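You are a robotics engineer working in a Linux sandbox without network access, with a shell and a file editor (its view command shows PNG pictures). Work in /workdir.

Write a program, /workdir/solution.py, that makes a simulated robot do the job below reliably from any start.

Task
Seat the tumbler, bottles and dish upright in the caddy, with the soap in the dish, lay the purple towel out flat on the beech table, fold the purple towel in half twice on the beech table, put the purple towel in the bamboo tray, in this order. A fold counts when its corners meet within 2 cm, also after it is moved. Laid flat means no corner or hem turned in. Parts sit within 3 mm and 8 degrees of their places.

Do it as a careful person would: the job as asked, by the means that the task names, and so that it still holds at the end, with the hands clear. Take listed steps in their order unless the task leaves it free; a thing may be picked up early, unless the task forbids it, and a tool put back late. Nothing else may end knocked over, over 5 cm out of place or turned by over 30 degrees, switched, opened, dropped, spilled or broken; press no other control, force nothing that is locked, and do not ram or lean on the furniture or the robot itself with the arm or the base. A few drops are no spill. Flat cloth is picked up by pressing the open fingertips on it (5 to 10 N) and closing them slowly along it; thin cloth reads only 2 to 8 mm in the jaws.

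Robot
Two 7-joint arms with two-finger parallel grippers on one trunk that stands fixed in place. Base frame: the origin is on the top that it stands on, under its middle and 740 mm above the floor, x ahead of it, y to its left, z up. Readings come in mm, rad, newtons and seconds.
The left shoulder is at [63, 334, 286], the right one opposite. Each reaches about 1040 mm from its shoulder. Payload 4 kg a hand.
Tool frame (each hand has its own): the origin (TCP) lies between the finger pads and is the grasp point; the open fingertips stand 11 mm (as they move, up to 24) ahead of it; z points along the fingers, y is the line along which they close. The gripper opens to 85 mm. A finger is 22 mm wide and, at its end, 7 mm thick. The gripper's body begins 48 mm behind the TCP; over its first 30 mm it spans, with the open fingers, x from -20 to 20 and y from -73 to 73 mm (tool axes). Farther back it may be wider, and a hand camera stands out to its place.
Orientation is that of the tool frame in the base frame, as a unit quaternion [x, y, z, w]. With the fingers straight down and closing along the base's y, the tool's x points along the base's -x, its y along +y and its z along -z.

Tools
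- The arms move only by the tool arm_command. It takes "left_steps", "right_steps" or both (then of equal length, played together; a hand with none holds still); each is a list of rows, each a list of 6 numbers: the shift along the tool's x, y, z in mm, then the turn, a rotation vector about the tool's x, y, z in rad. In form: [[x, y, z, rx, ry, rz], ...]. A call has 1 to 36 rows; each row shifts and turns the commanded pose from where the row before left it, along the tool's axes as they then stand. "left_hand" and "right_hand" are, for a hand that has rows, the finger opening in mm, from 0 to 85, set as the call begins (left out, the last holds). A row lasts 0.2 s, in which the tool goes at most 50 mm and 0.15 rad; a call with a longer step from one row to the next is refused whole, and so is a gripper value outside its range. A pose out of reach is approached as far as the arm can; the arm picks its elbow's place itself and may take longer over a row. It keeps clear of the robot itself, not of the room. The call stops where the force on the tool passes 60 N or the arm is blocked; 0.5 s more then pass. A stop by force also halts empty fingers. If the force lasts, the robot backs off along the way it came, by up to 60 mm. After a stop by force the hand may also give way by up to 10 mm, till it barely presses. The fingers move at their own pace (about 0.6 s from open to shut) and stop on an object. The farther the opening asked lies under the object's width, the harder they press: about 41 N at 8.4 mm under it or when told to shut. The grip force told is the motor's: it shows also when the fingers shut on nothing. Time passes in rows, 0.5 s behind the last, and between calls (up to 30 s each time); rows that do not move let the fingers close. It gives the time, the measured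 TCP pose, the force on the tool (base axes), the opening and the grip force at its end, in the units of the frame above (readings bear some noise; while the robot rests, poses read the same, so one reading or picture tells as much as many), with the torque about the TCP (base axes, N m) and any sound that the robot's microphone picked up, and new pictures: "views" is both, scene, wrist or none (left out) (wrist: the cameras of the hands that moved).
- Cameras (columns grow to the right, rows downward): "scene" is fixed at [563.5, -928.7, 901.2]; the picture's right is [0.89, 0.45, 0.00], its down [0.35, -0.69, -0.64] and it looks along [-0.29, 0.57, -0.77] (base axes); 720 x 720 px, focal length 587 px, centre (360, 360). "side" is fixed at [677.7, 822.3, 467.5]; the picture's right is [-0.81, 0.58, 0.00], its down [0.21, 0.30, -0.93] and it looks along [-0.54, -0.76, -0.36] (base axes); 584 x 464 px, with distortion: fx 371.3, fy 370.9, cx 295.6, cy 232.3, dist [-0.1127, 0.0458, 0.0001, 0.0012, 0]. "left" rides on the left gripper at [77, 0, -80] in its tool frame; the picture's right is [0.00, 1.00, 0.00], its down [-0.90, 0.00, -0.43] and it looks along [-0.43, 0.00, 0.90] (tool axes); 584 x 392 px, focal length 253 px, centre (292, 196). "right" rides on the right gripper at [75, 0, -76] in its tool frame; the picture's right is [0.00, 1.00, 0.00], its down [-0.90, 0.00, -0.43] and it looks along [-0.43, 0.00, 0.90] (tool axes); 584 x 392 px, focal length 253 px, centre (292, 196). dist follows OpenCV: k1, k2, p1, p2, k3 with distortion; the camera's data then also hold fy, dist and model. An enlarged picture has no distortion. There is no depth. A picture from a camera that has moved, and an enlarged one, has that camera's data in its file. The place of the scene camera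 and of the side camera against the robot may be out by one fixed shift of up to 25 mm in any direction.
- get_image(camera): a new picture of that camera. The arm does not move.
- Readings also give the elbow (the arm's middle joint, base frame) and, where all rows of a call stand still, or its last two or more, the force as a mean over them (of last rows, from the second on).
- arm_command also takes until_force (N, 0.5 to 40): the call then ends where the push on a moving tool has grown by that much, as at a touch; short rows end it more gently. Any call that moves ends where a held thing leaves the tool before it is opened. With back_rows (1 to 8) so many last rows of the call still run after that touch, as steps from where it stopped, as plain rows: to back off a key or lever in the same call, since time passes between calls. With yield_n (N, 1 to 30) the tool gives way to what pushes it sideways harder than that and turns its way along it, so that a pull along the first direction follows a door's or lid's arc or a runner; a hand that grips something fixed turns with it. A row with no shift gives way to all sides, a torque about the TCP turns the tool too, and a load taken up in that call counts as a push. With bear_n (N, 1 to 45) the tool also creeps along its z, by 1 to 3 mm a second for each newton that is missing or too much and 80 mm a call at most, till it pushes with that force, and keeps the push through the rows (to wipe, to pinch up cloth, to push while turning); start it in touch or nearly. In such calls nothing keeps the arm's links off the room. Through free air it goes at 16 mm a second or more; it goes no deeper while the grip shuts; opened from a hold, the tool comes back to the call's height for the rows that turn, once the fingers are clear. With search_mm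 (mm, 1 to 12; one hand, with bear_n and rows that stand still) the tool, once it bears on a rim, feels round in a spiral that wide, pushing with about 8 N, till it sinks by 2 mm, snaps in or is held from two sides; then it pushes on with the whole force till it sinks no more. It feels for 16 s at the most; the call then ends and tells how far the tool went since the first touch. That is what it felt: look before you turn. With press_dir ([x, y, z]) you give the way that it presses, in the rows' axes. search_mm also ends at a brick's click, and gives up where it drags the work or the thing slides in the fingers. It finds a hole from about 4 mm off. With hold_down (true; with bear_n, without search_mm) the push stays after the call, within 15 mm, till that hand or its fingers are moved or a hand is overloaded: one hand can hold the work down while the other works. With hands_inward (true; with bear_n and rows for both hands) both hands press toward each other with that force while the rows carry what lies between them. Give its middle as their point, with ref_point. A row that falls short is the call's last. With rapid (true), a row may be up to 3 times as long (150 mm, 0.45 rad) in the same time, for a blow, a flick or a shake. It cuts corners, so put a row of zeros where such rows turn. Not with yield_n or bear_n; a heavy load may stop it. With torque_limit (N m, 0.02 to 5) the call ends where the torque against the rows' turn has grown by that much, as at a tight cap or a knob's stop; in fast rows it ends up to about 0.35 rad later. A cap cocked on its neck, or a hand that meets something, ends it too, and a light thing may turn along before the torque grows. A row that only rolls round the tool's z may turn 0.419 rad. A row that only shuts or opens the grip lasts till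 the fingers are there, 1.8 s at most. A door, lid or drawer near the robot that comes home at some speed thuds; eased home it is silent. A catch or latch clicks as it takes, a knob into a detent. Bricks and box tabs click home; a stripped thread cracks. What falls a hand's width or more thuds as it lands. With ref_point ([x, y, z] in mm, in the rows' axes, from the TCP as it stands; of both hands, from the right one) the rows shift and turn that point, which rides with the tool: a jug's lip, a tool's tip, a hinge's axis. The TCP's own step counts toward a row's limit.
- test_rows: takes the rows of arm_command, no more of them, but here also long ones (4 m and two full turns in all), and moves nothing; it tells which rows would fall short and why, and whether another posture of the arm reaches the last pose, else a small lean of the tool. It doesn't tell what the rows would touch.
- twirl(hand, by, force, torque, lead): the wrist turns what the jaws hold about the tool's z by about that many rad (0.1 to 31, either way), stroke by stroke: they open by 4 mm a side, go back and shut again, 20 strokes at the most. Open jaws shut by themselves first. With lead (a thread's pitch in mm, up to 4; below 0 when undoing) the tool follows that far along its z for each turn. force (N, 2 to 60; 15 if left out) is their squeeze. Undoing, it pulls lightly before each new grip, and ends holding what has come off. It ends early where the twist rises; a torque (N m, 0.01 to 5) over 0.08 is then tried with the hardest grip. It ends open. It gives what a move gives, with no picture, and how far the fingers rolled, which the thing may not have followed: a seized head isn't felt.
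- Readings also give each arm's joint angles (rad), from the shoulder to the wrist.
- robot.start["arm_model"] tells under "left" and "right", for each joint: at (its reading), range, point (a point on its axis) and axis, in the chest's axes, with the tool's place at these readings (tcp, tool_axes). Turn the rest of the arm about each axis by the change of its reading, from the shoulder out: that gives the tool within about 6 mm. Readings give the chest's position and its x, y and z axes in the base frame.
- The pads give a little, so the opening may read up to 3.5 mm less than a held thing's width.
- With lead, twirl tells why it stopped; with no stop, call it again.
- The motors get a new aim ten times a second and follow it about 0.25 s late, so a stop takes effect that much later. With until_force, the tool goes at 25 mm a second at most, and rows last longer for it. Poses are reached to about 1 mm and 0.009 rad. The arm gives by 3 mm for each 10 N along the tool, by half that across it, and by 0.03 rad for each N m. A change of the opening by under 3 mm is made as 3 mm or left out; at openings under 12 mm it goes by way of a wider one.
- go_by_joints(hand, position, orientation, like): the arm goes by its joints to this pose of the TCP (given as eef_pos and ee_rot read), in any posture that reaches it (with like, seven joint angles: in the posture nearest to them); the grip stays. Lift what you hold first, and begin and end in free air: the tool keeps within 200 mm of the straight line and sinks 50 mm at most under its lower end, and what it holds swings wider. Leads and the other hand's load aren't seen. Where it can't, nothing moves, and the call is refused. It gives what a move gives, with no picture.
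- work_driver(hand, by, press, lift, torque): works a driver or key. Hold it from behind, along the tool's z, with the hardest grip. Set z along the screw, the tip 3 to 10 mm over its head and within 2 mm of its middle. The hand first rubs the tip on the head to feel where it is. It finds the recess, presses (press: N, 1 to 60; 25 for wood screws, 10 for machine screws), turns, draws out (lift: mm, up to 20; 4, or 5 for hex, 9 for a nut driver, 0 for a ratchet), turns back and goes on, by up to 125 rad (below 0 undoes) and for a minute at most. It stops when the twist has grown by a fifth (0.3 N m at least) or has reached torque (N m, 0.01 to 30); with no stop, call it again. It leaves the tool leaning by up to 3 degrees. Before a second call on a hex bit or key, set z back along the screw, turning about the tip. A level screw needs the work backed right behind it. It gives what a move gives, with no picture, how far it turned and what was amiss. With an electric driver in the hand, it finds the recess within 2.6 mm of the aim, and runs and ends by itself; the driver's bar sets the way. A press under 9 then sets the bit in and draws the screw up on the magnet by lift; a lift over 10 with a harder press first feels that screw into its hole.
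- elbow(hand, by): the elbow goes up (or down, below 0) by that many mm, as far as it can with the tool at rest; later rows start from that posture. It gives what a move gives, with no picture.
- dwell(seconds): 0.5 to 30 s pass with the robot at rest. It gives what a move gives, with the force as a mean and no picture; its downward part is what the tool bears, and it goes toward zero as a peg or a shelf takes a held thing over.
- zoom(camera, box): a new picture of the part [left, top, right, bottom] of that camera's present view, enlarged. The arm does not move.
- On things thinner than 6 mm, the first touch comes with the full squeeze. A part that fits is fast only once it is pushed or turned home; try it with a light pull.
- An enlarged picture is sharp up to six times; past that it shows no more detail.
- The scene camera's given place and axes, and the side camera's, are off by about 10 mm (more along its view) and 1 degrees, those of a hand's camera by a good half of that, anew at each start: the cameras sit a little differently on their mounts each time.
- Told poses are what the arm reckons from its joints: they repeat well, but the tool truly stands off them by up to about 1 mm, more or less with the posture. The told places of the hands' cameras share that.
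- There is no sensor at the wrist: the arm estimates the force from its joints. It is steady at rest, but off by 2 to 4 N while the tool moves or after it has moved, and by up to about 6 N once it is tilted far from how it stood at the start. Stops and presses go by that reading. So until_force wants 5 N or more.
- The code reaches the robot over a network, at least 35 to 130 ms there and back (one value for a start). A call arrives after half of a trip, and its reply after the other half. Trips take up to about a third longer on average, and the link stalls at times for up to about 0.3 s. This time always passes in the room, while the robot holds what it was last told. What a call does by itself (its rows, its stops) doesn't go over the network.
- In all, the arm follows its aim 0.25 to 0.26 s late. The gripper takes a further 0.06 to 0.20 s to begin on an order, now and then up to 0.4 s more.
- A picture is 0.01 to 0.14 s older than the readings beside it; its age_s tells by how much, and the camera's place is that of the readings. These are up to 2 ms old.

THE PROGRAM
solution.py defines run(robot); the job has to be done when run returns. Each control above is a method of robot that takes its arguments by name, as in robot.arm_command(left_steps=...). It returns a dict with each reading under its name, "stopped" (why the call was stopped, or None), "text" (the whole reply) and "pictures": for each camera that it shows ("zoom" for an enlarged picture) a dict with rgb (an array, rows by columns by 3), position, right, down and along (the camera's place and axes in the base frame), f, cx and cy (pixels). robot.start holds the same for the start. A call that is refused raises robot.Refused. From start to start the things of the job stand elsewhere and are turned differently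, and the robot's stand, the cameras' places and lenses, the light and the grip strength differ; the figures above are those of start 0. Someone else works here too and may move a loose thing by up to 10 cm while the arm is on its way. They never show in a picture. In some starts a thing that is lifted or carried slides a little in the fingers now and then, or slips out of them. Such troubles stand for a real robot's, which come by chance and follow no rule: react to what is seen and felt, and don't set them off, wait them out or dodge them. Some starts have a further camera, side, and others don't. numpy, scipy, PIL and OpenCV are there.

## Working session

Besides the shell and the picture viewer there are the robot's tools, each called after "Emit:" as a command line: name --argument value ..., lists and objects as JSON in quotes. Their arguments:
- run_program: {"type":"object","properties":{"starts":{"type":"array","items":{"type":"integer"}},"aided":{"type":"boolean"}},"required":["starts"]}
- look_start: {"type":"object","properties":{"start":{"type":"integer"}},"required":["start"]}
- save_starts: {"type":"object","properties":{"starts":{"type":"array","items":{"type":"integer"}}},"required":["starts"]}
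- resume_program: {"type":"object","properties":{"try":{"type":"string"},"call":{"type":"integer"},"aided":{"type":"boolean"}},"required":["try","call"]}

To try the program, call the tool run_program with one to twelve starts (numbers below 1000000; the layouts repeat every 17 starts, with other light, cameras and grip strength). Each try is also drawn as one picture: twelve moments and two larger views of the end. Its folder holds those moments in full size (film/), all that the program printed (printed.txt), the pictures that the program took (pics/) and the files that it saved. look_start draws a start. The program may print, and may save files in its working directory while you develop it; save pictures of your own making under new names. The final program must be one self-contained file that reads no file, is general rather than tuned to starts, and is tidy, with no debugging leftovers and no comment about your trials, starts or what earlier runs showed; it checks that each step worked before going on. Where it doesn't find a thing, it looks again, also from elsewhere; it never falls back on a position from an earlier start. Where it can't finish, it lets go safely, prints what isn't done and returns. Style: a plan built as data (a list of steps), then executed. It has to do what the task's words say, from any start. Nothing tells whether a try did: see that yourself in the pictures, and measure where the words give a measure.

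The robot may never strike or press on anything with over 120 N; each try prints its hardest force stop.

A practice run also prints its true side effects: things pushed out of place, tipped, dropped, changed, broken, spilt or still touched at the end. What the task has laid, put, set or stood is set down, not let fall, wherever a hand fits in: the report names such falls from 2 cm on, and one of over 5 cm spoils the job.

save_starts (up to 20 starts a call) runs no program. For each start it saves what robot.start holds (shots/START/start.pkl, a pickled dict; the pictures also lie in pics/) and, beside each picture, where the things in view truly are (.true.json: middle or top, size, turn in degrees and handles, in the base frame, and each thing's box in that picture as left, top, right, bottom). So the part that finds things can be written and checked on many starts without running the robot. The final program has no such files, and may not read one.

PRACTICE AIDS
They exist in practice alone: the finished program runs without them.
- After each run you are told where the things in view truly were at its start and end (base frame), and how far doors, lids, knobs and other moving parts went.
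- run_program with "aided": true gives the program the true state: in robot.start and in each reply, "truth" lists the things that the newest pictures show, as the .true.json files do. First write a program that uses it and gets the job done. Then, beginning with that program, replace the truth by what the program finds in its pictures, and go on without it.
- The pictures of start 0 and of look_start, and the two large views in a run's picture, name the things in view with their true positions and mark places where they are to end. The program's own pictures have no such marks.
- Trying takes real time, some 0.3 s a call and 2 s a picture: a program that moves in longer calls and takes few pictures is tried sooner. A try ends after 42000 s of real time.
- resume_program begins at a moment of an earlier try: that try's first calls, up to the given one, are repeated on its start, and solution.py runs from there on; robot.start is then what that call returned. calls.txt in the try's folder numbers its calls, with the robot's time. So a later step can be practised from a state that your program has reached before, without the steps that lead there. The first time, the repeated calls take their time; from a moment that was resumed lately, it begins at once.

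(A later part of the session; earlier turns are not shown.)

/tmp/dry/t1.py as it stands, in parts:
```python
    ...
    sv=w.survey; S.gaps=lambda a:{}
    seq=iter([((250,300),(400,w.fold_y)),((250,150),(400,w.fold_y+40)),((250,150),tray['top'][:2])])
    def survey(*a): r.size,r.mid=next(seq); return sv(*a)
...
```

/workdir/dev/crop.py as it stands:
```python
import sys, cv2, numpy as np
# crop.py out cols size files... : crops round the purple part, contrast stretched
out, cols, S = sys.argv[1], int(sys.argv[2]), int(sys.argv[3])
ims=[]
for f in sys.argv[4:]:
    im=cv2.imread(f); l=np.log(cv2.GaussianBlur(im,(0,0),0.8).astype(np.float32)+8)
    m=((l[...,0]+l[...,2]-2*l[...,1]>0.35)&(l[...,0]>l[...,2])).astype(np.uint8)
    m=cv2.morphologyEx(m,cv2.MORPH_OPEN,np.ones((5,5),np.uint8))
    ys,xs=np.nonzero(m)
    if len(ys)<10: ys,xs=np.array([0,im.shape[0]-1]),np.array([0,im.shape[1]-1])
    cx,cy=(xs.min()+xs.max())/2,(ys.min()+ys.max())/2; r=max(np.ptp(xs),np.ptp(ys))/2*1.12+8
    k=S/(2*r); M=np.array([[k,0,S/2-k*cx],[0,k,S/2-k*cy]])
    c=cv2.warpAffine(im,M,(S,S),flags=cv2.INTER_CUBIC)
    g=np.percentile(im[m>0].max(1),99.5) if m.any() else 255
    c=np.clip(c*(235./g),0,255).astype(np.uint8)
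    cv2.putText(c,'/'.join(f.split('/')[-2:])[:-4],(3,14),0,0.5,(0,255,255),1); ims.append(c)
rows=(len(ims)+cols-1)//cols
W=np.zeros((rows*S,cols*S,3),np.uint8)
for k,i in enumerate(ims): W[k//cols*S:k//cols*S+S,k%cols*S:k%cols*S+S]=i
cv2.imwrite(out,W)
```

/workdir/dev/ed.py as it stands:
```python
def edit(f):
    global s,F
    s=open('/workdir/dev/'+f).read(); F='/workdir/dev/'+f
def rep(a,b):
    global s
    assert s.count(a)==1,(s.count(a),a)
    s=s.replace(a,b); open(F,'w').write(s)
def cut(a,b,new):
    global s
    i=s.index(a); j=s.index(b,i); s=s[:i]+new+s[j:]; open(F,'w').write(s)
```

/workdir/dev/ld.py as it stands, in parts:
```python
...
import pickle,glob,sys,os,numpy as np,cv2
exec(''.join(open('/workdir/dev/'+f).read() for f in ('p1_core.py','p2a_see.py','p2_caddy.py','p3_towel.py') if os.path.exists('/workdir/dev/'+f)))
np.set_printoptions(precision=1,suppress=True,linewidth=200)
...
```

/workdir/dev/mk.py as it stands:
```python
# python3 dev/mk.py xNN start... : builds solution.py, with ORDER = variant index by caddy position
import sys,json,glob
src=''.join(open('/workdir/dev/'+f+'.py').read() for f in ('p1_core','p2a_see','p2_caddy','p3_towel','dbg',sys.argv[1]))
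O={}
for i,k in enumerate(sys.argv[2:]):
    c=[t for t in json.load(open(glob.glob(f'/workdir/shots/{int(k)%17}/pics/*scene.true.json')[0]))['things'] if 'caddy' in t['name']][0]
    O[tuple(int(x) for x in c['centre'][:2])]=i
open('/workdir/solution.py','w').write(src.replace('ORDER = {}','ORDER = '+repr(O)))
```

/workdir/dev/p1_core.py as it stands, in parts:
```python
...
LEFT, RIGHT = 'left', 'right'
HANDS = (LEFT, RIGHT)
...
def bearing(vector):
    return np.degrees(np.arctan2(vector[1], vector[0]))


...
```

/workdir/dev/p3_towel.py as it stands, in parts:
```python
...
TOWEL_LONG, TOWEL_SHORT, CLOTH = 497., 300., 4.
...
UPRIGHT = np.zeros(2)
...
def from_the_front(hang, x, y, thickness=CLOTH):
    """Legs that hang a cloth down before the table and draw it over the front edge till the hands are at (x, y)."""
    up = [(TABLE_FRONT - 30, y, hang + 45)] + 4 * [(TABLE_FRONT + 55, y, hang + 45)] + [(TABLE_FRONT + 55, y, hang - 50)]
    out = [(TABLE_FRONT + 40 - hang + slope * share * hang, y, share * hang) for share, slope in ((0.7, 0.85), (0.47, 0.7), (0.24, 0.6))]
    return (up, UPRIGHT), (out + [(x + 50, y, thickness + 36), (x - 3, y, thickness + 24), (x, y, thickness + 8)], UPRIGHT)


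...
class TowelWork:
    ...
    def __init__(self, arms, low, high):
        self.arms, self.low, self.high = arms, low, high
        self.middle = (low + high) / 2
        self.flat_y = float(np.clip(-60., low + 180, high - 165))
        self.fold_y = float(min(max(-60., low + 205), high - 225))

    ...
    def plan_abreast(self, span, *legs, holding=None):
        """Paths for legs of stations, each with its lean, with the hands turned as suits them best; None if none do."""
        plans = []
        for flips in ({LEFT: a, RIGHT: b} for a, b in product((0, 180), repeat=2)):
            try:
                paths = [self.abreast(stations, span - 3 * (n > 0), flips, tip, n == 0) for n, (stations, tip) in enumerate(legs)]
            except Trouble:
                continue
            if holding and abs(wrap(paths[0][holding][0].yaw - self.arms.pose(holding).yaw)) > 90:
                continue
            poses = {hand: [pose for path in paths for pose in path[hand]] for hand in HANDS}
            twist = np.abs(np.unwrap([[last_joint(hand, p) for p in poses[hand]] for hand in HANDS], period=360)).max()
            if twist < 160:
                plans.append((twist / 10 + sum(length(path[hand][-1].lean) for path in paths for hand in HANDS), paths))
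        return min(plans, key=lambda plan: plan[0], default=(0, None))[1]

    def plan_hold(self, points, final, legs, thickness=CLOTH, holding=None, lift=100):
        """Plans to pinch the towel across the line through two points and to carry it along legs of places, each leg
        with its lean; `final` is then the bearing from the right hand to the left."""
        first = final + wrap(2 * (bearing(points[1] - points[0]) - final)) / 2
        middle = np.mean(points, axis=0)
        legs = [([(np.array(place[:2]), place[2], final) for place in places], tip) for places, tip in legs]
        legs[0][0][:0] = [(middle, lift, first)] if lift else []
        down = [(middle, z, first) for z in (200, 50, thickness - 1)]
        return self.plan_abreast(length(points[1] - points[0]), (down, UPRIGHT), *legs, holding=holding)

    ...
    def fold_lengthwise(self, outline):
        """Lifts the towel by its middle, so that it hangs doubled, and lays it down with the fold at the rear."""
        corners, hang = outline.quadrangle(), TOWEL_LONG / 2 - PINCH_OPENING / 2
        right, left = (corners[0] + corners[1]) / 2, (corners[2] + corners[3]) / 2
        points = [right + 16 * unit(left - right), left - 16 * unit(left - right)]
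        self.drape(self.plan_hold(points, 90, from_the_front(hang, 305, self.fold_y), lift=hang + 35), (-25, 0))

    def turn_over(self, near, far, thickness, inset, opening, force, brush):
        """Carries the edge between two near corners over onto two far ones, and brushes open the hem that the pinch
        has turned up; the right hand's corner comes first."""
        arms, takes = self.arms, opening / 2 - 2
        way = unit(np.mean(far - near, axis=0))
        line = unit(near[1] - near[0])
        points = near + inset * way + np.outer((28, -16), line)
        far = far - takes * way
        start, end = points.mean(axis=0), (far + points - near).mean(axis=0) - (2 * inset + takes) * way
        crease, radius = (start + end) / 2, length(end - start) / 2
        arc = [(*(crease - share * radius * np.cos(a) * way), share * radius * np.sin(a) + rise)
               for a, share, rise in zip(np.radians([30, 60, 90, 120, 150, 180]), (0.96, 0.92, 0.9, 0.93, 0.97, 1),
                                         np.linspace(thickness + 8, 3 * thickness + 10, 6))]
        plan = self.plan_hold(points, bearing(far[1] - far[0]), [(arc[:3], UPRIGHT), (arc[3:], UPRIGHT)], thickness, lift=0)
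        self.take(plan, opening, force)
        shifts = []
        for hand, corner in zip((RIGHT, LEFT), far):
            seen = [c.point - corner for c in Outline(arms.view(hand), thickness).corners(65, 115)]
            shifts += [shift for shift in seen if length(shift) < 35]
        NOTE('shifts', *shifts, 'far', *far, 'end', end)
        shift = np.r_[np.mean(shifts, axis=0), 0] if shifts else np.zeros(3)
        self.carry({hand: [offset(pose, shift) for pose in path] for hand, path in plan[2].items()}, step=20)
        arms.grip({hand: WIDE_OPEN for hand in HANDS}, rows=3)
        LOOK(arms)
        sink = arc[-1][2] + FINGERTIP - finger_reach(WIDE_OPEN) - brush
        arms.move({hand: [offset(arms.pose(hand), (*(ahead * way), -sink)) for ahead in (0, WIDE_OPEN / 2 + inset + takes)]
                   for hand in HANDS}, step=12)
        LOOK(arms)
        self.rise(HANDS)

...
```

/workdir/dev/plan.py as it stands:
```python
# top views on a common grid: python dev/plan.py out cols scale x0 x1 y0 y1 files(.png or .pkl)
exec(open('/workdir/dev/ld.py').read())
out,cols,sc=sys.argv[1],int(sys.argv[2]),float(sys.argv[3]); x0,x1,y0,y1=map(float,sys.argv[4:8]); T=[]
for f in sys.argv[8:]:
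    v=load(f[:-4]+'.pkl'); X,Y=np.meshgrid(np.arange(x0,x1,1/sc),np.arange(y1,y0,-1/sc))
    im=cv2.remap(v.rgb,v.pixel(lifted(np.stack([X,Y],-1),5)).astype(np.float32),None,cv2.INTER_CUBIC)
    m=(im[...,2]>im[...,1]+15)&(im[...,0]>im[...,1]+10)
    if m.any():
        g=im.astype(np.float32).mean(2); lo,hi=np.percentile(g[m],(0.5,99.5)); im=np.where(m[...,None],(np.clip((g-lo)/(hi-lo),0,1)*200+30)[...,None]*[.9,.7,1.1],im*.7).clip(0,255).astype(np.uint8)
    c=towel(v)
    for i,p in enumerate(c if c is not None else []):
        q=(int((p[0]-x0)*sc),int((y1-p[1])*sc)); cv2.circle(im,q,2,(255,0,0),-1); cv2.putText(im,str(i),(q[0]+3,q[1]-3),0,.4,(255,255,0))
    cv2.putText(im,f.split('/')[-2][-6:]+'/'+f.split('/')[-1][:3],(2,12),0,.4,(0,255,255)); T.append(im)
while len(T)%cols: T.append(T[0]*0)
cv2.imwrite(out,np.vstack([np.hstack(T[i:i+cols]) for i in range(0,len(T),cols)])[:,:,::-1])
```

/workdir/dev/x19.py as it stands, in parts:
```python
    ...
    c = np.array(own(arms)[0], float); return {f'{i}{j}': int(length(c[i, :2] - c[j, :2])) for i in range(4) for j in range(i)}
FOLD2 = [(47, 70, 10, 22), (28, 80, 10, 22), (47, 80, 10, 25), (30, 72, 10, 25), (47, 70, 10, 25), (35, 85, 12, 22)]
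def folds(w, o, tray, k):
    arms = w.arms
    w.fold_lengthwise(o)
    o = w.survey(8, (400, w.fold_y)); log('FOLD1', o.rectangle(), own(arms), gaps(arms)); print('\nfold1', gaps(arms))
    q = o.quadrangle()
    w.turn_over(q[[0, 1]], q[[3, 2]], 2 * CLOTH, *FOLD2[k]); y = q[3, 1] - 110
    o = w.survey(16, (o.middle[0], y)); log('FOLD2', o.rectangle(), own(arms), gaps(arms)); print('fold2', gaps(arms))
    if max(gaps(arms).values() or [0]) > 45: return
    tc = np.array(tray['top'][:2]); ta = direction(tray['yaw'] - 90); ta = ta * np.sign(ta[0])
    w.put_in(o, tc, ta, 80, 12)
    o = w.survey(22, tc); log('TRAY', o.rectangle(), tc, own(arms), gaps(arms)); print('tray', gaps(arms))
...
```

```bash
cd /workdir; python3 - <<'E'
exec(open('/workdir/dev/ed.py').read()); edit('p3_towel.py')
rep("for flips in ({LEFT: a, RIGHT: b} for a, b in product((0, 180), repeat=2)):", "for flips in ({LEFT: a, RIGHT: b + 20 * (holding == RIGHT)} for a, b in product((0, 180), repeat=2)):")
rep("self.fold_y = float(min(max(-60., low + 205), high - 225))", "self.fold_y = float(np.clip(-50., low + 245, high - 175))")
rep("has turned up; the right hand's corner comes first.", "has turned up; the corners at the first fold come first.")
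rep("plan = self.plan_hold(points, bearing(far[1] - far[0]), [", "plan = self.plan_hold(points, bearing(far[0] - far[1]), [")
rep("for hand, corner in zip((RIGHT, LEFT), far):", "for hand, corner in zip(HANDS, far):")
rep("from_the_front(hang, 305, self.fold_y)", "from_the_front(hang, 320, self.fold_y)")
edit('x19.py')
rep("w.turn_over(q[[0, 1]], q[[3, 2]], 2 * CLOTH, *FOLD2[k]); y = q[3, 1] - 110", "w.turn_over(q[[3, 2]], q[[0, 1]], 2 * CLOTH, *FOLD2[k]); y = q[0, 1] + 110")
E
sed -i 's/((250,300),(400,w.fold_y)),((250,150),(400,w.fold_y+40))/((250,300),(415,w.fold_y)),((250,150),(415,w.fold_y-40))/' /tmp/dry/t1.py
python3 dev/mk.py x19 12 13 14 15 16 4; cd /tmp/dry; python3 t1.py $(seq 0 16) 2>&1 | tail -40
```

```text
== start 0 -287 145 True
== start 1 -328 150 True
== start 2 -329 151 True
== start 3 -284 151 True
== start 4 -423 60 True
  ELBOW right (-131, [114.0, -214.0, 484.0]) ['drape', 'take']
== start 5 -339 163 True
== start 6 -349 151 True
== start 7 -374 156 True
== start 8 -425 97 True
== start 9 -348 176 True
== start 10 -310 155 True
== start 11 -266 183 True
== start 12 -335 162 True
== start 13 -378 185 True
== start 14 -318 147 True
== start 15 -364 156 True
== start 16 -324 150 True
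```

```bash
cd /workdir; python3 - <<'E'
exec(open('/workdir/dev/ed.py').read()); edit('p3_towel.py')
rep("thickness=CLOTH, holding=None, lift=100):", "thickness=CLOTH, holding=None, lift=100, tip=UPRIGHT):")
rep("(down, UPRIGHT), *legs", "(down, tip), *legs")
rep("(arc[3:], UPRIGHT)], thickness, lift=0)", "(arc[3:], UPRIGHT)], thickness, lift=0,\n                              tip=5 * way * (inset < opening / 2))")
edit('x19.py')
rep("(47, 80, 10, 25)", "(52, 80, 10, 25)")
rep("(35, 85, 12, 22)", "(32, 85, 12, 22)")
E
python3 dev/mk.py x19 12 13 14 15 16 4; cd /tmp/dry; python3 t1.py 12 13 14 15 16 4 1 5 11 2>&1 | tail
```

```text
== start 12 -335 162 True
== start 13 -378 185 True
== start 14 -318 147 True
== start 15 -364 156 True
== start 16 -324 150 True
== start 4 -423 60 True
  ELBOW right (-131, [114.0, -214.0, 484.0]) ['drape', 'take']
== start 1 -328 150 True
== start 5 -339 163 True
== start 11 -266 183 True
```

Emit:
run_program --starts '[12,13,14,15,16,4]' --aided true

```text
start 12: the program ran to its end; ended at 267 s after 119 calls; force stops 0; side effects: none; picture: runs/019_start12/film.png
truly, at the start (base frame, mm): bamboo caddy middle [350.0, -380.0, 22.0], turned 87.0 degrees; teal tumbler middle [196.0, -555.0, 48.0], turned 6.0 degrees; travel bottle middle [264.0, -472.0, 47.0], turned 180.0 degrees; travel bottle middle [161.0, -485.0, 15.0], turned 92.0 degrees; travel bottle middle [327.0, -528.0, 47.0], turned 143.0 degrees; china soap dish middle [528.0, -493.0, 15.0], turned 34.0 degrees; pink guest soap middle [391.0, -486.0, 20.0], turned 93.0 degrees; purple towel middle [302.0, -131.0, 22.0], its own corners [[408.0, -120.0, 3.0], [247.0, -200.0, 3.0], [180.0, -143.0, 14.0], [431.0, -62.0, 5.0]], 25% lying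 open; towel tray top [383.0, 265.0, 6.0], turned 91.0 degrees; boot dryer key middle [-136.0, -840.0, 190.0], slid to -0.0 (shut 0.0, open 4.0); grey parts board middle [365.0, -467.0, 3.0], turned 93.0 degrees
truly, at the end (base frame, mm): bamboo caddy middle [350.0, -380.0, 22.0], turned 87.0 degrees; teal tumbler middle [196.0, -555.0, 48.0], turned 6.0 degrees; travel bottle middle [264.0, -472.0, 47.0], turned 180.0 degrees; travel bottle middle [161.0, -485.0, 15.0], turned 92.0 degrees; travel bottle middle [327.0, -528.0, 47.0], turned 143.0 degrees; china soap dish middle [528.0, -493.0, 15.0], turned 34.0 degrees; pink guest soap middle [391.0, -486.0, 20.0], turned 93.0 degrees; purple towel middle [387.0, 261.0, 26.0], its own corners [[496.0, 220.0, 13.0], [499.0, 244.0, 9.0], [506.0, 244.0, 14.0], [498.0, 249.0, 9.0]], 20% lying open; beech table top [180.0, -105.0, 0.0], turned 90.0 degrees; towel tray top [383.0, 265.0, 6.0], turned 91.0 degrees; grey parts board middle [365.0, -467.0, 3.0], turned 93.0 degrees; bamboo tray middle [383.0, 265.0, 18.0], turned 91.0 degrees
truly, parts that move: boot dryer key slides from 0 (shut) to 4 (open) mm: -0 at the start, -0 to -0 on the way, -0 at the end
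open forward drag flat at 182 
fold1 {'10': 8, '20': 299, '21': 296, '30': 297, '31': 294, '32': 5}
fold2 {'10': 20, '20': 32, '21': 39, '30': 31, '31': 40, '32': 5}
tray {'10': 24, '20': 26, '21': 7, '30': 29, '31': 5, '32': 9}

start 13: the program ran to its end; ended at 286 s after 118 calls; force stops 0; side effects: none; picture: runs/019_start13/film.png
truly, at the start (base frame, mm): bamboo caddy middle [379.0, -420.0, 22.0], turned 92.0 degrees; teal tumbler middle [237.0, -604.0, 48.0], turned 167.0 degrees; travel bottle middle [330.0, -505.0, 47.0], turned 92.0 degrees; travel bottle middle [233.0, -511.0, 47.0], turned -107.0 degrees; travel bottle middle [451.0, -638.0, 15.0], turned -175.0 degrees; china soap dish middle [524.0, -527.0, 15.0], turned 11.0 degrees; pink guest soap middle [415.0, -537.0, 20.0], turned 69.0 degrees; purple towel middle [302.0, -131.0, 22.0], its own corners [[408.0, -120.0, 3.0], [247.0, -200.0, 3.0], [180.0, -142.0, 14.0], [431.0, -62.0, 5.0]], 25% lying open; beech table top [180.0, -105.0, 0.0], turned 90.0 degrees; towel tray top [375.0, 288.0, 6.0], turned 91.0 degrees; grey parts board middle [381.0, -483.0, 3.0], turned 92.0 degrees
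truly, at the end (base frame, mm): bamboo caddy middle [379.0, -420.0, 22.0], turned 92.0 degrees; teal tumbler middle [237.0, -604.0, 48.0], turned 167.0 degrees; travel bottle middle [330.0, -505.0, 47.0], turned 92.0 degrees; travel bottle middle [233.0, -511.0, 47.0], turned -107.0 degrees; travel bottle middle [451.0, -638.0, 15.0], turned -175.0 degrees; china soap dish middle [524.0, -527.0, 15.0], turned 11.0 degrees; pink guest soap middle [415.0, -537.0, 20.0], turned 69.0 degrees; purple towel middle [379.0, 286.0, 26.0], its own corners [[492.0, 222.0, 25.0], [485.0, 208.0, 13.0], [497.0, 232.0, 15.0], [490.0, 234.0, 9.0]], 21% lying open; beech table top [180.0, -105.0, 0.0], turned 90.0 degrees; towel tray top [375.0, 288.0, 6.0], turned 91.0 degrees; grey parts board middle [381.0, -483.0, 3.0], turned 92.0 degrees; bamboo tray middle [375.0, 288.0, 18.0], turned 91.0 degrees
open forward drag flat at 194 
fold1 {'10': 9, '20': 296, '21': 297, '30': 297, '31': 298, '32': 7}
fold2 {'10': 15, '20': 21, '21': 32, '30': 15, '31': 29, '32': 8}
tray {'10': 15, '20': 11, '21': 26, '30': 12, '31': 26, '32': 7}

start 14: the program ran to its end; ended at 122 s after 59 calls; force stops 0; side effects: none; picture: runs/019_start14/film.png
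truly, at the start (base frame, mm): bamboo caddy middle [290.0, -367.0, 22.0], turned -85.0 degrees; teal tumbler middle [307.0, -508.0, 50.0], turned -112.0 degrees; travel bottle middle [474.0, -462.0, 47.0], turned -72.0 degrees; travel bottle middle [211.0, -461.0, 47.0], turned -110.0 degrees; travel bottle middle [195.0, -587.0, 41.0], turned 176.0 degrees; china soap dish middle [419.0, -588.0, 13.0], turned 42.0 degrees; pink guest soap middle [544.0, -587.0, 14.0], turned -56.0 degrees; purple towel middle [302.0, -131.0, 22.0], its own corners [[408.0, -120.0, 3.0], [247.0, -200.0, 3.0], [180.0, -143.0, 14.0], [431.0, -62.0, 5.0]], 25% lying open; beech table top [180.0, -105.0, 0.0], turned 90.0 degrees; towel tray top [383.0, 262.0, 6.0], turned 96.0 degrees; boot dryer key middle [-136.0, -840.0, 190.0], slid to -0.0 (shut 0.0, open 4.0); grey parts board middle [354.0, -460.0, 3.0], turned 99.0 degrees
truly, at the end (base frame, mm): bamboo caddy middle [290.0, -367.0, 22.0], turned -85.0 degrees; teal tumbler middle [307.0, -508.0, 50.0], turned -112.0 degrees; travel bottle middle [474.0, -462.0, 47.0], turned -72.0 degrees; travel bottle middle [211.0, -461.0, 47.0], turned -110.0 degrees; travel bottle middle [195.0, -587.0, 41.0], turned 176.0 degrees; china soap dish middle [419.0, -588.0, 13.0], turned 42.0 degrees; pink guest soap middle [544.0, -587.0, 14.0], turned -56.0 degrees; purple towel middle [439.0, 22.0, 17.0], its own corners [[408.0, -164.0, 3.0], [522.0, 274.0, 34.0], [340.0, 199.0, 19.0], [414.0, -253.0, 3.0]], 43% lying open; beech table top [180.0, -105.0, 0.0], turned 90.0 degrees; towel tray top [383.0, 262.0, 6.0], turned 96.0 degrees; bamboo tray middle [383.0, 262.0, 18.0], turned 96.0 degrees
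truly, parts that move: boot dryer key slides from 0 (shut) to 4 (open) mm: -0 at the start, -0 to -0 on the way, -0 at the end
open trouble no corner lies next to the held one not flat

start 15: the program ran to its end; ended at 251 s after 107 calls; force stops 0; side effects: none; picture: runs/019_start15/film.png
truly, at the start (base frame, mm): bamboo caddy middle [369.0, -411.0, 22.0], turned 86.0 degrees; teal tumbler middle [183.0, -573.0, 48.0], turned -44.0 degrees; travel bottle middle [152.0, -488.0, 15.0], turned -92.0 degrees; travel bottle middle [267.0, -480.0, 47.0], turned 178.0 degrees; travel bottle middle [381.0, -561.0, 47.0], turned 86.0 degrees; china soap dish middle [296.0, -581.0, 14.0], turned -86.0 degrees; pink guest soap middle [455.0, -572.0, 20.0], turned 62.0 degrees; purple towel middle [302.0, -131.0, 22.0], its own corners [[408.0, -120.0, 3.0], [247.0, -200.0, 3.0], [180.0, -142.0, 14.0], [431.0, -62.0, 5.0]], 25% lying open; beech table top [180.0, -105.0, 0.0], turned 90.0 degrees; towel tray top [393.0, 283.0, 6.0], turned 79.0 degrees; boot dryer key middle [-136.0, -840.0, 190.0], slid to -0.0 (shut 0.0, open 4.0)
truly, at the end (base frame, mm): bamboo caddy middle [369.0, -411.0, 22.0], turned 86.0 degrees; teal tumbler middle [183.0, -573.0, 48.0], turned -44.0 degrees; travel bottle middle [152.0, -488.0, 15.0], turned -92.0 degrees; travel bottle middle [267.0, -480.0, 47.0], turned 178.0 degrees; travel bottle middle [381.0, -561.0, 47.0], turned 86.0 degrees; china soap dish middle [296.0, -581.0, 14.0], turned -86.0 degrees; pink guest soap middle [455.0, -572.0, 20.0], turned 62.0 degrees; purple towel middle [419.0, -140.0, 12.0], its own corners [[543.0, -188.0, 9.0], [555.0, -201.0, 3.0], [549.0, -166.0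, 8.0], [547.0, -162.0, 3.0]], 29% lying open; beech table top [180.0, -105.0, 0.0], turned 90.0 degrees; towel tray top [393.0, 283.0, 6.0], turned 79.0 degrees; bamboo tray middle [393.0, 283.0, 18.0], turned 79.0 degrees
truly, parts that move: boot dryer key slides from 0 (shut) to 4 (open) mm: -0 at the start, -0 to -0 on the way, -0 at the end
open forward drag flat at 194 
fold1 {'10': 10, '20': 301, '21': 295, '30': 296, '31': 290, '32': 5}
fold2 {'10': 17, '20': 22, '21': 35, '30': 26, '31': 39, '32': 4}
failed the hands cannot take this hold

start 16: the program ran to its end; ended at 122 s after 59 calls; force stops 0; side effects: none; picture: runs/019_start16/film.png
truly, at the start (base frame, mm): bamboo caddy middle [352.0, -383.0, 22.0], turned -81.0 degrees; teal tumbler middle [257.0, -577.0, 50.0], turned 104.0 degrees; travel bottle middle [311.0, -494.0, 47.0], turned 107.0 degrees; travel bottle middle [231.0, -516.0, 47.0], turned -50.0 degrees; travel bottle middle [375.0, -534.0, 47.0], turned 160.0 degrees; china soap dish middle [507.0, -496.0, 15.0], turned 126.0 degrees; pink guest soap middle [385.0, -471.0, 20.0], turned 107.0 degrees; purple towel middle [302.0, -131.0, 22.0], its own corners [[408.0, -120.0, 3.0], [247.0, -200.0, 3.0], [180.0, -142.0, 14.0], [431.0, -62.0, 5.0]], 25% lying open; beech table top [180.0, -105.0, 0.0], turned 90.0 degrees; towel tray top [371.0, 255.0, 6.0], turned 92.0 degrees; grey parts board middle [355.0, -460.0, 3.0], turned 107.0 degrees; bamboo tray middle [371.0, 255.0, 18.0], turned 92.0 degrees
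truly, at the end (base frame, mm): bamboo caddy middle [352.0, -383.0, 22.0], turned -81.0 degrees; teal tumbler middle [257.0, -577.0, 50.0], turned 104.0 degrees; travel bottle middle [311.0, -494.0, 47.0], turned 107.0 degrees; travel bottle middle [231.0, -516.0, 47.0], turned -50.0 degrees; travel bottle middle [375.0, -534.0, 47.0], turned 160.0 degrees; china soap dish middle [507.0, -496.0, 15.0], turned 126.0 degrees; pink guest soap middle [385.0, -471.0, 20.0], turned 107.0 degrees; purple towel middle [451.0, 2.0, 13.0], its own corners [[406.0, -191.0, 15.0], [552.0, 247.0, 6.0], [346.0, 201.0, 9.0], [382.0, -269.0, 10.0]], 51% lying open; beech table top [180.0, -105.0, 0.0], turned 90.0 degrees; towel tray top [371.0, 255.0, 6.0], turned 92.0 degrees; bamboo tray middle [371.0, 255.0, 18.0], turned 92.0 degrees
open trouble no corner lies next to the held one not flat

start 4: the program ran to its end; ended at 182 s after 75 calls; force stops 0; side effects: purple towel is still touched; picture: runs/019_start4/film.png
truly, at the start (base frame, mm): bamboo caddy middle [351.0, -465.0, 22.0], turned 88.0 degrees; teal tumbler middle [221.0, -568.0, 50.0], turned 88.0 degrees; travel bottle middle [398.0, -678.0, 41.0], turned -75.0 degrees; travel bottle middle [373.0, -626.0, 47.0], turned 178.0 degrees; travel bottle middle [349.0, -544.0, 47.0], turned 53.0 degrees; china soap dish middle [510.0, -590.0, 14.0], turned 12.0 degrees; pink guest soap middle [87.0, -694.0, 14.0], turned -4.0 degrees; purple towel middle [302.0, -231.0, 22.0], its own corners [[408.0, -220.0, 3.0], [247.0, -300.0, 3.0], [180.0, -243.0, 14.0], [431.0, -162.0, 5.0]], 25% lying open; beech table top [180.0, -205.0, 0.0], turned 90.0 degrees; towel tray top [400.0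, 165.0, 6.0], turned 92.0 degrees; bamboo tray middle [400.0, 165.0, 18.0], turned 92.0 degrees; grey parts board middle [348.0, -529.0, 3.0], turned 88.0 degrees; boot dryer key middle [-136.0, -940.0, 190.0], slid to -0.0 (shut 0.0, open 4.0)
truly, at the end (base frame, mm): bamboo caddy middle [351.0, -465.0, 22.0], turned 88.0 degrees; teal tumbler middle [221.0, -568.0, 50.0], turned 88.0 degrees; travel bottle middle [398.0, -678.0, 41.0], turned -75.0 degrees; travel bottle middle [373.0, -626.0, 47.0], turned 178.0 degrees; travel bottle middle [349.0, -544.0, 47.0], turned 53.0 degrees; china soap dish middle [510.0, -590.0, 14.0], turned 12.0 degrees; pink guest soap middle [87.0, -694.0, 14.0], turned -4.0 degrees; purple towel middle [412.0, -112.0, 13.0], its own corners [[533.0, 3.0, 22.0], [505.0, 9.0, 3.0], [539.0, -237.0, 9.0], [518.0, -277.0, 5.0]], 48% lying open; beech table top [180.0, -205.0, 0.0], turned 90.0 degrees; towel tray top [418.0, 124.0, 6.0], turned 83.0 degrees; bamboo tray middle [418.0, 124.0, 18.0], turned 83.0 degrees; green parts board middle [230.0, -205.0, -180.0], turned 90.0 degrees; orange feeding bottle middle [230.0, -115.0, -315.0], turned 90.0 degrees; purple travel hood middle [235.0, -15.0, -347.0], turned 90.0 degrees; orange travel hood middle [235.0, 70.0, -347.0], turned 90.0 degrees; orange screw collar middle [335.0, -15.0, -362.0], turned 90.0 degrees
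truly, parts that move: boot dryer key slides from 0 (shut) to 4 (open) mm: -0 at the start, -0 to -0 on the way, -0 at the end
open flat at 140 
fold1 {'10': 45, '20': 257, '21': 294, '30': 297, '31': 333, '32': 45}
failed stopped in row 3 (right hand): the held thing left the tool; the commanded pose
```

```bash
cd /workdir; for s in 12 13 15; do echo == $s; awk '/^FOLD1/{p=1} p' runs/019_start$s/log.txt | grep -vE 'PIC|survey|park|File|\^|  self|  w\.|  folds|  raise' | sed 's/array//g; s/turn_over_//; s/folds_//' | cut -c1-175; done
```

```text
== 12
FOLD1 (([423.2, -50.9]), ([1., 0.]), ([248.7, 302.1])) ([[535, 102, 3], [543, 99, 12], [544, -197, 12], [539, -195, 4]], 0.5) {'10': 8, '20': 299, '21': 296, '30': 297, '31': 
089_take_pinch t218 L[329, 51, 30]w69.9F1 R[528, 53, 30]w69.9F2 ([[535,102,3],[543,99,11],[544,-197,12],[539,-195,4]],0.5)  
090_take_pinch t219 L[330, 51, 24]w70.5F4 R[528, 54, 24]w70.5F3 ([[535,102,2],[543,100,8],[544,-197,12],[539,-195,4]],0.5)  
091_take_pinch t222 L[331, 50, 31]w12.3F9 R[531, 53, 30]w12.3F11 ([[538,82,2],[546,73,9],[549,-171,12],[544,-170,4]],0.44)  
092_take t225 L[329, -15, 104]w10.1F1 R[525, -17, 101]w12.0F2 ([[533,-2,41],[539,0,62],[549,-170,12],[544,-168,4]],0.31)  
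   # shifts [ -4.6 -12.5] [-0.3 -4.4] far [ 299.7 -166.5] [ 548.3 -166.8] end [429.6 -86.6]
096_turn_over t227 L[330, -95, 57]w10.1F4 R[525, -96, 58]w12.0F1 ([[534,-67,25],[540,-75,26],[549,-169,11],[544,-168,4]],0.24)  
098_turn_over t229 L[330, -95, 57]w85.1F3 R[525, -95, 58]w84.7F1 ([[535,-71,27],[543,-78,36],[550,-168,11],[545,-166,4]],0.24)  
101_turn_over t232 L[331, -217, 33]w85.1F3 R[525, -217, 32]w84.7F2 ([[541,-197,19],[560,-206,3],[560,-167,9],[555,-166,3]],0.29)  
104_rise t235 L[331, -157, 259]w85.1F2 R[526, -278, 259]w84.7F2 ([[544,-194,21],[561,-205,3],[561,-166,9],[556,-165,3]],0.29)  
FOLD2 (([ 427.5, -147.1]), ([1. , 0.3]), ([247.6, 166.3])) ([[544, -194, 21], [561, -205, 3], [561, -166, 9], [556, -165, 3]], 0.29) {'10': 20, '20': 32, '21': 39, '30': 31, '
108_take_pinch t246 L[511, -124, 40]w80.4F1 R[343, -169, 40]w80.0F1 ([[544,-194,21],[561,-205,3],[561,-166,9],[556,-165,3]],0.29)  
109_take_pinch t247 L[510, -124, 30]w80.4F4 R[344, -169, 33]w80.0F2 ([[544,-193,16],[561,-205,3],[561,-165,8],[556,-165,2]],0.29)  
110_take_pinch t249 L[511, -126, 37]w18.8F17 R[347, -168, 36]w16.0F13 ([[538,-164,9],[555,-177,3],[554,-135,6],[548,-135,2]],0.19)  
111_put_in_take t255 L[468, 268, 114]w17.3F2 R[294, 262, 117]w15.2F3 ([[489,231,66],[497,245,37],[505,255,71],[499,262,65]],0.13)  
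113_put_in t257 L[469, 267, 53]w16.7F12 R[299, 264, 51]w15.2F3 ([[492,227,17],[499,249,9],[505,251,14],[499,254,10]],0.16)  
115_put_in t258 L[469, 267, 55]w16.7F7 R[299, 264, 49]w15.2F4 ([[491,227,17],[499,249,9],[505,251,14],[499,254,10]],0.16)  
116_put_in t260 L[468, 266, 46]w80.4F2 R[299, 264, 38]w80.4F2 ([[496,220,13],[499,244,9],[506,244,14],[498,250,9]],0.2)  
117_put_in_rise t262 L[469, 326, 260]w80.4F1 R[298, 204, 259]w80.4F2 ([[496,220,13],[499,244,9],[506,244,14],[498,249,9]],0.2)  
TRAY (([388.3, 258.7]), ([1., 0.]), ([251.7, 146.2])) [383. 265.] ([[496, 220, 13], [499, 244, 9], [506, 244, 14], [498, 249, 9]], 0.2) {'10': 24, '20': 26, '21': 7, '30': 29,
== 13
FOLD1 (([418. , -48.5]), ([ 1., -0.]), ([254.7, 299.5])) ([[534, 99, 3], [543, 100, 8], [538, -197, 11], [531, -198, 3]], 0.5) {'10': 9, '20': 296, '21': 297, '30': 297, '31':
088_take_pinch t233 L[324, 75, 30]w80.0F2 R[526, 74, 29]w80.3F1 ([[534,99,3],[543,100,8],[538,-197,11],[531,-198,3]],0.5)  
089_take_pinch t234 L[325, 75, 24]w80.0F1 R[527, 74, 20]w80.3F1 ([[534,99,3],[543,100,8],[538,-197,11],[531,-198,3]],0.5)  
090_take_pinch t237 L[327, 72, 30]w10.4F13 R[529, 73, 29]w9.6F13 ([[535,74,5],[540,75,11],[553,-162,11],[546,-164,3]],0.44)  
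091_take t239 L[324, -6, 114]w8.7F3 R[524, -12, 112]w8.7F1 ([[529,-10,89],[533,-10,94],[552,-160,11],[545,-162,3]],0.31)  
   # shifts [  3.5 -23.7] [ 8.7 -1.3] far [ 294.7 -155.8] [ 542.1 -161.8] end [425.2 -92.8]
095_turn_over t242 L[331, -103, 57]w8.7F2 R[531, -107, 58]w8.7F2 ([[537,-105,35],[541,-105,40],[552,-160,11],[545,-162,3]],0.25)  
097_turn_over t244 L[331, -103, 57]w85.3F1 R[531, -107, 57]w85.3F2 ([[542,-104,31],[550,-121,33],[552,-160,10],[545,-162,3]],0.25)  
100_turn_over t248 L[330, -211, 32]w85.3F1 R[531, -216, 32]w85.3F2 ([[530,-198,15],[534,-213,7],[546,-181,8],[539,-182,3]],0.28)  
103_rise t251 L[330, -152, 260]w85.3F2 R[531, -275, 259]w85.3F2 ([[532,-196,16],[535,-211,5],[547,-181,10],[539,-182,3]],0.28)  
FOLD2 (([ 424.9, -117.5]), ([ 1. , -0.1]), ([252.6, 161.7])) ([[532, -196, 16], [535, -211, 5], [547, -181, 10], [539, -182, 3]], 0.28) {'10': 15, '20': 21, '21': 32, '30': 15
107_take_pinch t265 L[508, -124, 38]w80.3F2 R[341, -111, 40]w80.0F2 ([[533,-196,16],[535,-211,5],[547,-181,10],[539,-182,3]],0.28)  
108_take_pinch t266 L[508, -124, 29]w80.3F2 R[341, -110, 33]w80.3F3 ([[532,-197,20],[535,-213,9],[546,-181,10],[539,-182,2]],0.28)  
109_take_pinch t269 L[510, -126, 37]w20.9F14 R[345, -110, 36]w17.7F15 ([[534,-173,16],[538,-190,6],[548,-167,9],[543,-166,2]],0.2)  
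110_put_in_take t273 L[456, 292, 115]w17.1F4 R[288, 286, 116]w16.5F3 ([[488,254,72],[489,250,46],[497,264,62],[490,279,47]],0.14)  
112_put_in t276 L[460, 289, 52]w16.8F9 R[293, 288, 55]w16.5F10 ([[494,249,22],[491,229,15],[500,253,14],[493,253,9]],0.17)  
114_put_in t277 L[460, 289, 53]w16.8F6 R[292, 288, 55]w16.5F8 ([[494,249,22],[491,230,15],[500,254,14],[493,253,9]],0.17)  
115_put_in t279 L[462, 288, 44]w80.0F1 R[290, 287, 40]w80.3F2 ([[492,222,24],[485,208,14],[497,232,15],[490,234,9]],0.21)  
116_put_in_rise t281 L[461, 349, 260]w80.0F2 R[290, 226, 260]w80.3F1 ([[492,222,25],[485,208,13],[497,232,15],[490,234,9]],0.21)  
TRAY (([380.8, 284.8]), ([ 1. , -0.1]), ([265.6, 128.8])) [375. 288.] ([[492, 222, 25], [485, 208, 13], [497, 232, 15], [490, 234, 9]], 0.21) {'10': 15, '20': 11, '21': 26, '3
== 15
FOLD1 (([418.5, -52.2]), ([ 1., -0.]), ([249.9, 303.5])) ([[533, 101, 3], [542, 95, 11], [538, -200, 8], [537, -195, 3]], 0.51) {'10': 10, '20': 301, '21': 295, '30': 296, '31
089_take_pinch t232 L[322, 69, 30]w73.4F3 R[525, 71, 28]w72.0F1 ([[533,101,3],[542,95,11],[538,-200,8],[537,-195,3]],0.51)  
090_take_pinch t232 L[322, 69, 26]w73.4F2 R[525, 71, 22]w72.0F1 ([[533,100,3],[542,95,11],[538,-200,8],[537,-195,3]],0.51)  
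091_take_pinch t235 L[325, 64, 30]w8.6F14 R[529, 71, 30]w7.9F11 ([[539,72,10],[543,72,15],[548,-175,8],[547,-171,3]],0.44)  
092_take t237 L[323, -15, 116]w8.3F1 R[522, -19, 116]w7.9F1 ([[532,-16,96],[537,-16,101],[546,-174,8],[545,-170,3]],0.3)  
   # shifts [ -2.  -18.5] [ 5.  -8.3] far [ 296.2 -167.8] [ 541.6 -169.5] end [ 424.9 -104.5]
096_turn_over t240 L[326, -118, 57]w8.3F1 R[527, -118, 57]w7.9F1 ([[537,-115,38],[542,-115,42],[546,-174,8],[545,-170,3]],0.24)  
098_turn_over t242 L[326, -118, 57]w85.0F1 R[527, -118, 57]w85.3F1 ([[539,-127,34],[548,-150,33],[546,-174,8],[545,-170,3]],0.24)  
101_turn_over t245 L[327, -223, 34]w85.0F1 R[527, -225, 35]w85.3F1 ([[542,-190,9],[554,-202,3],[549,-167,8],[547,-162,3]],0.27)  
104_rise t248 L[327, -163, 260]w85.0F1 R[527, -285, 258]w85.3F2 ([[543,-188,9],[555,-201,3],[549,-166,8],[547,-162,3]],0.29)  
FOLD2 (([ 415.5, -143.3]), ([1. , 0.2]), ([249.1, 166.1])) ([[543, -188, 9], [555, -201, 3], [549, -166, 8], [547, -162, 3]], 0.29) {'10': 17, '20': 22, '21': 35, '30': 26, '3
TROUBLE Traceback (most recent call last):
<run_path>.Trouble: the hands cannot take this hold
```

```bash
cd /workdir; python3 dev/crop.py /tmp/a.png 5 300 $(for s in 12 13 15; do ls runs/019_start$s/*.png | awk -F/ '{print $3, $0}' | sort | cut -d' ' -f2 | grep -E 'turn_over_side|LOOK' | tail -5; done)
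```

```text
(no output)
```

View /tmp/a.png

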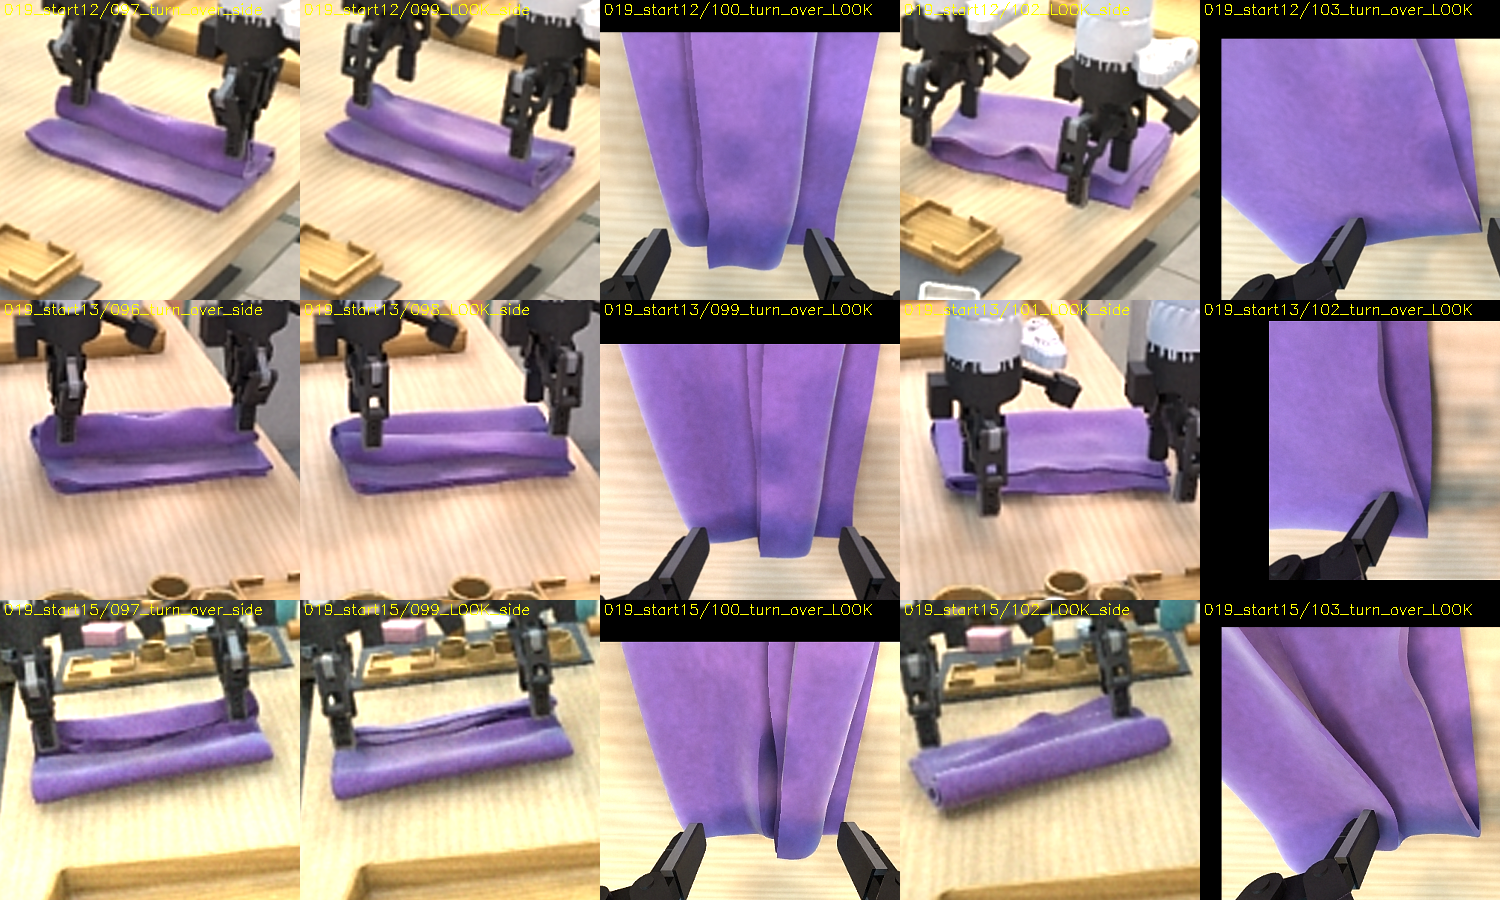

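```bash
cd /workdir; f(){ ls runs/019_start$1/*.png | grep -E "$2"; }; python3 dev/plan.py /tmp/a.png 4 1.05 260 600 -270 0 $(for s in 12 13 15; do f $s 'folds_turn_over.png'; awk '/survey PIC/{l=$1} /^FOLD2/{print "runs/019_start'$s'/" l ".png"}' runs/019_start$s/log.txt; echo runs/019_start$s/$(awk '/LOOK PIC/{l=$1} END{print l}' runs/019_start$s/log.txt).png; done); python3 dev/plan.py /tmp/b.png 2 1.2 240 530 160 400 $(for s in 12 13; do awk '/survey PIC/{l=$1} /^TRAY/{print "runs/019_start'$s'/" l ".png"}' runs/019_start$s/log.txt; done); python3 -c "
import cv2,numpy as np
a,b=cv2.imread('/tmp/a.png'),cv2.imread('/tmp/b.png'); W=np.zeros((a.shape[0]+b.shape[0],a.shape[1],3),np.uint8); W[:len(a)]=a; W[len(a):,:b.shape[1]]=b; cv2.imwrite('/tmp/a.png',W)"
```

```text
(no output)
```

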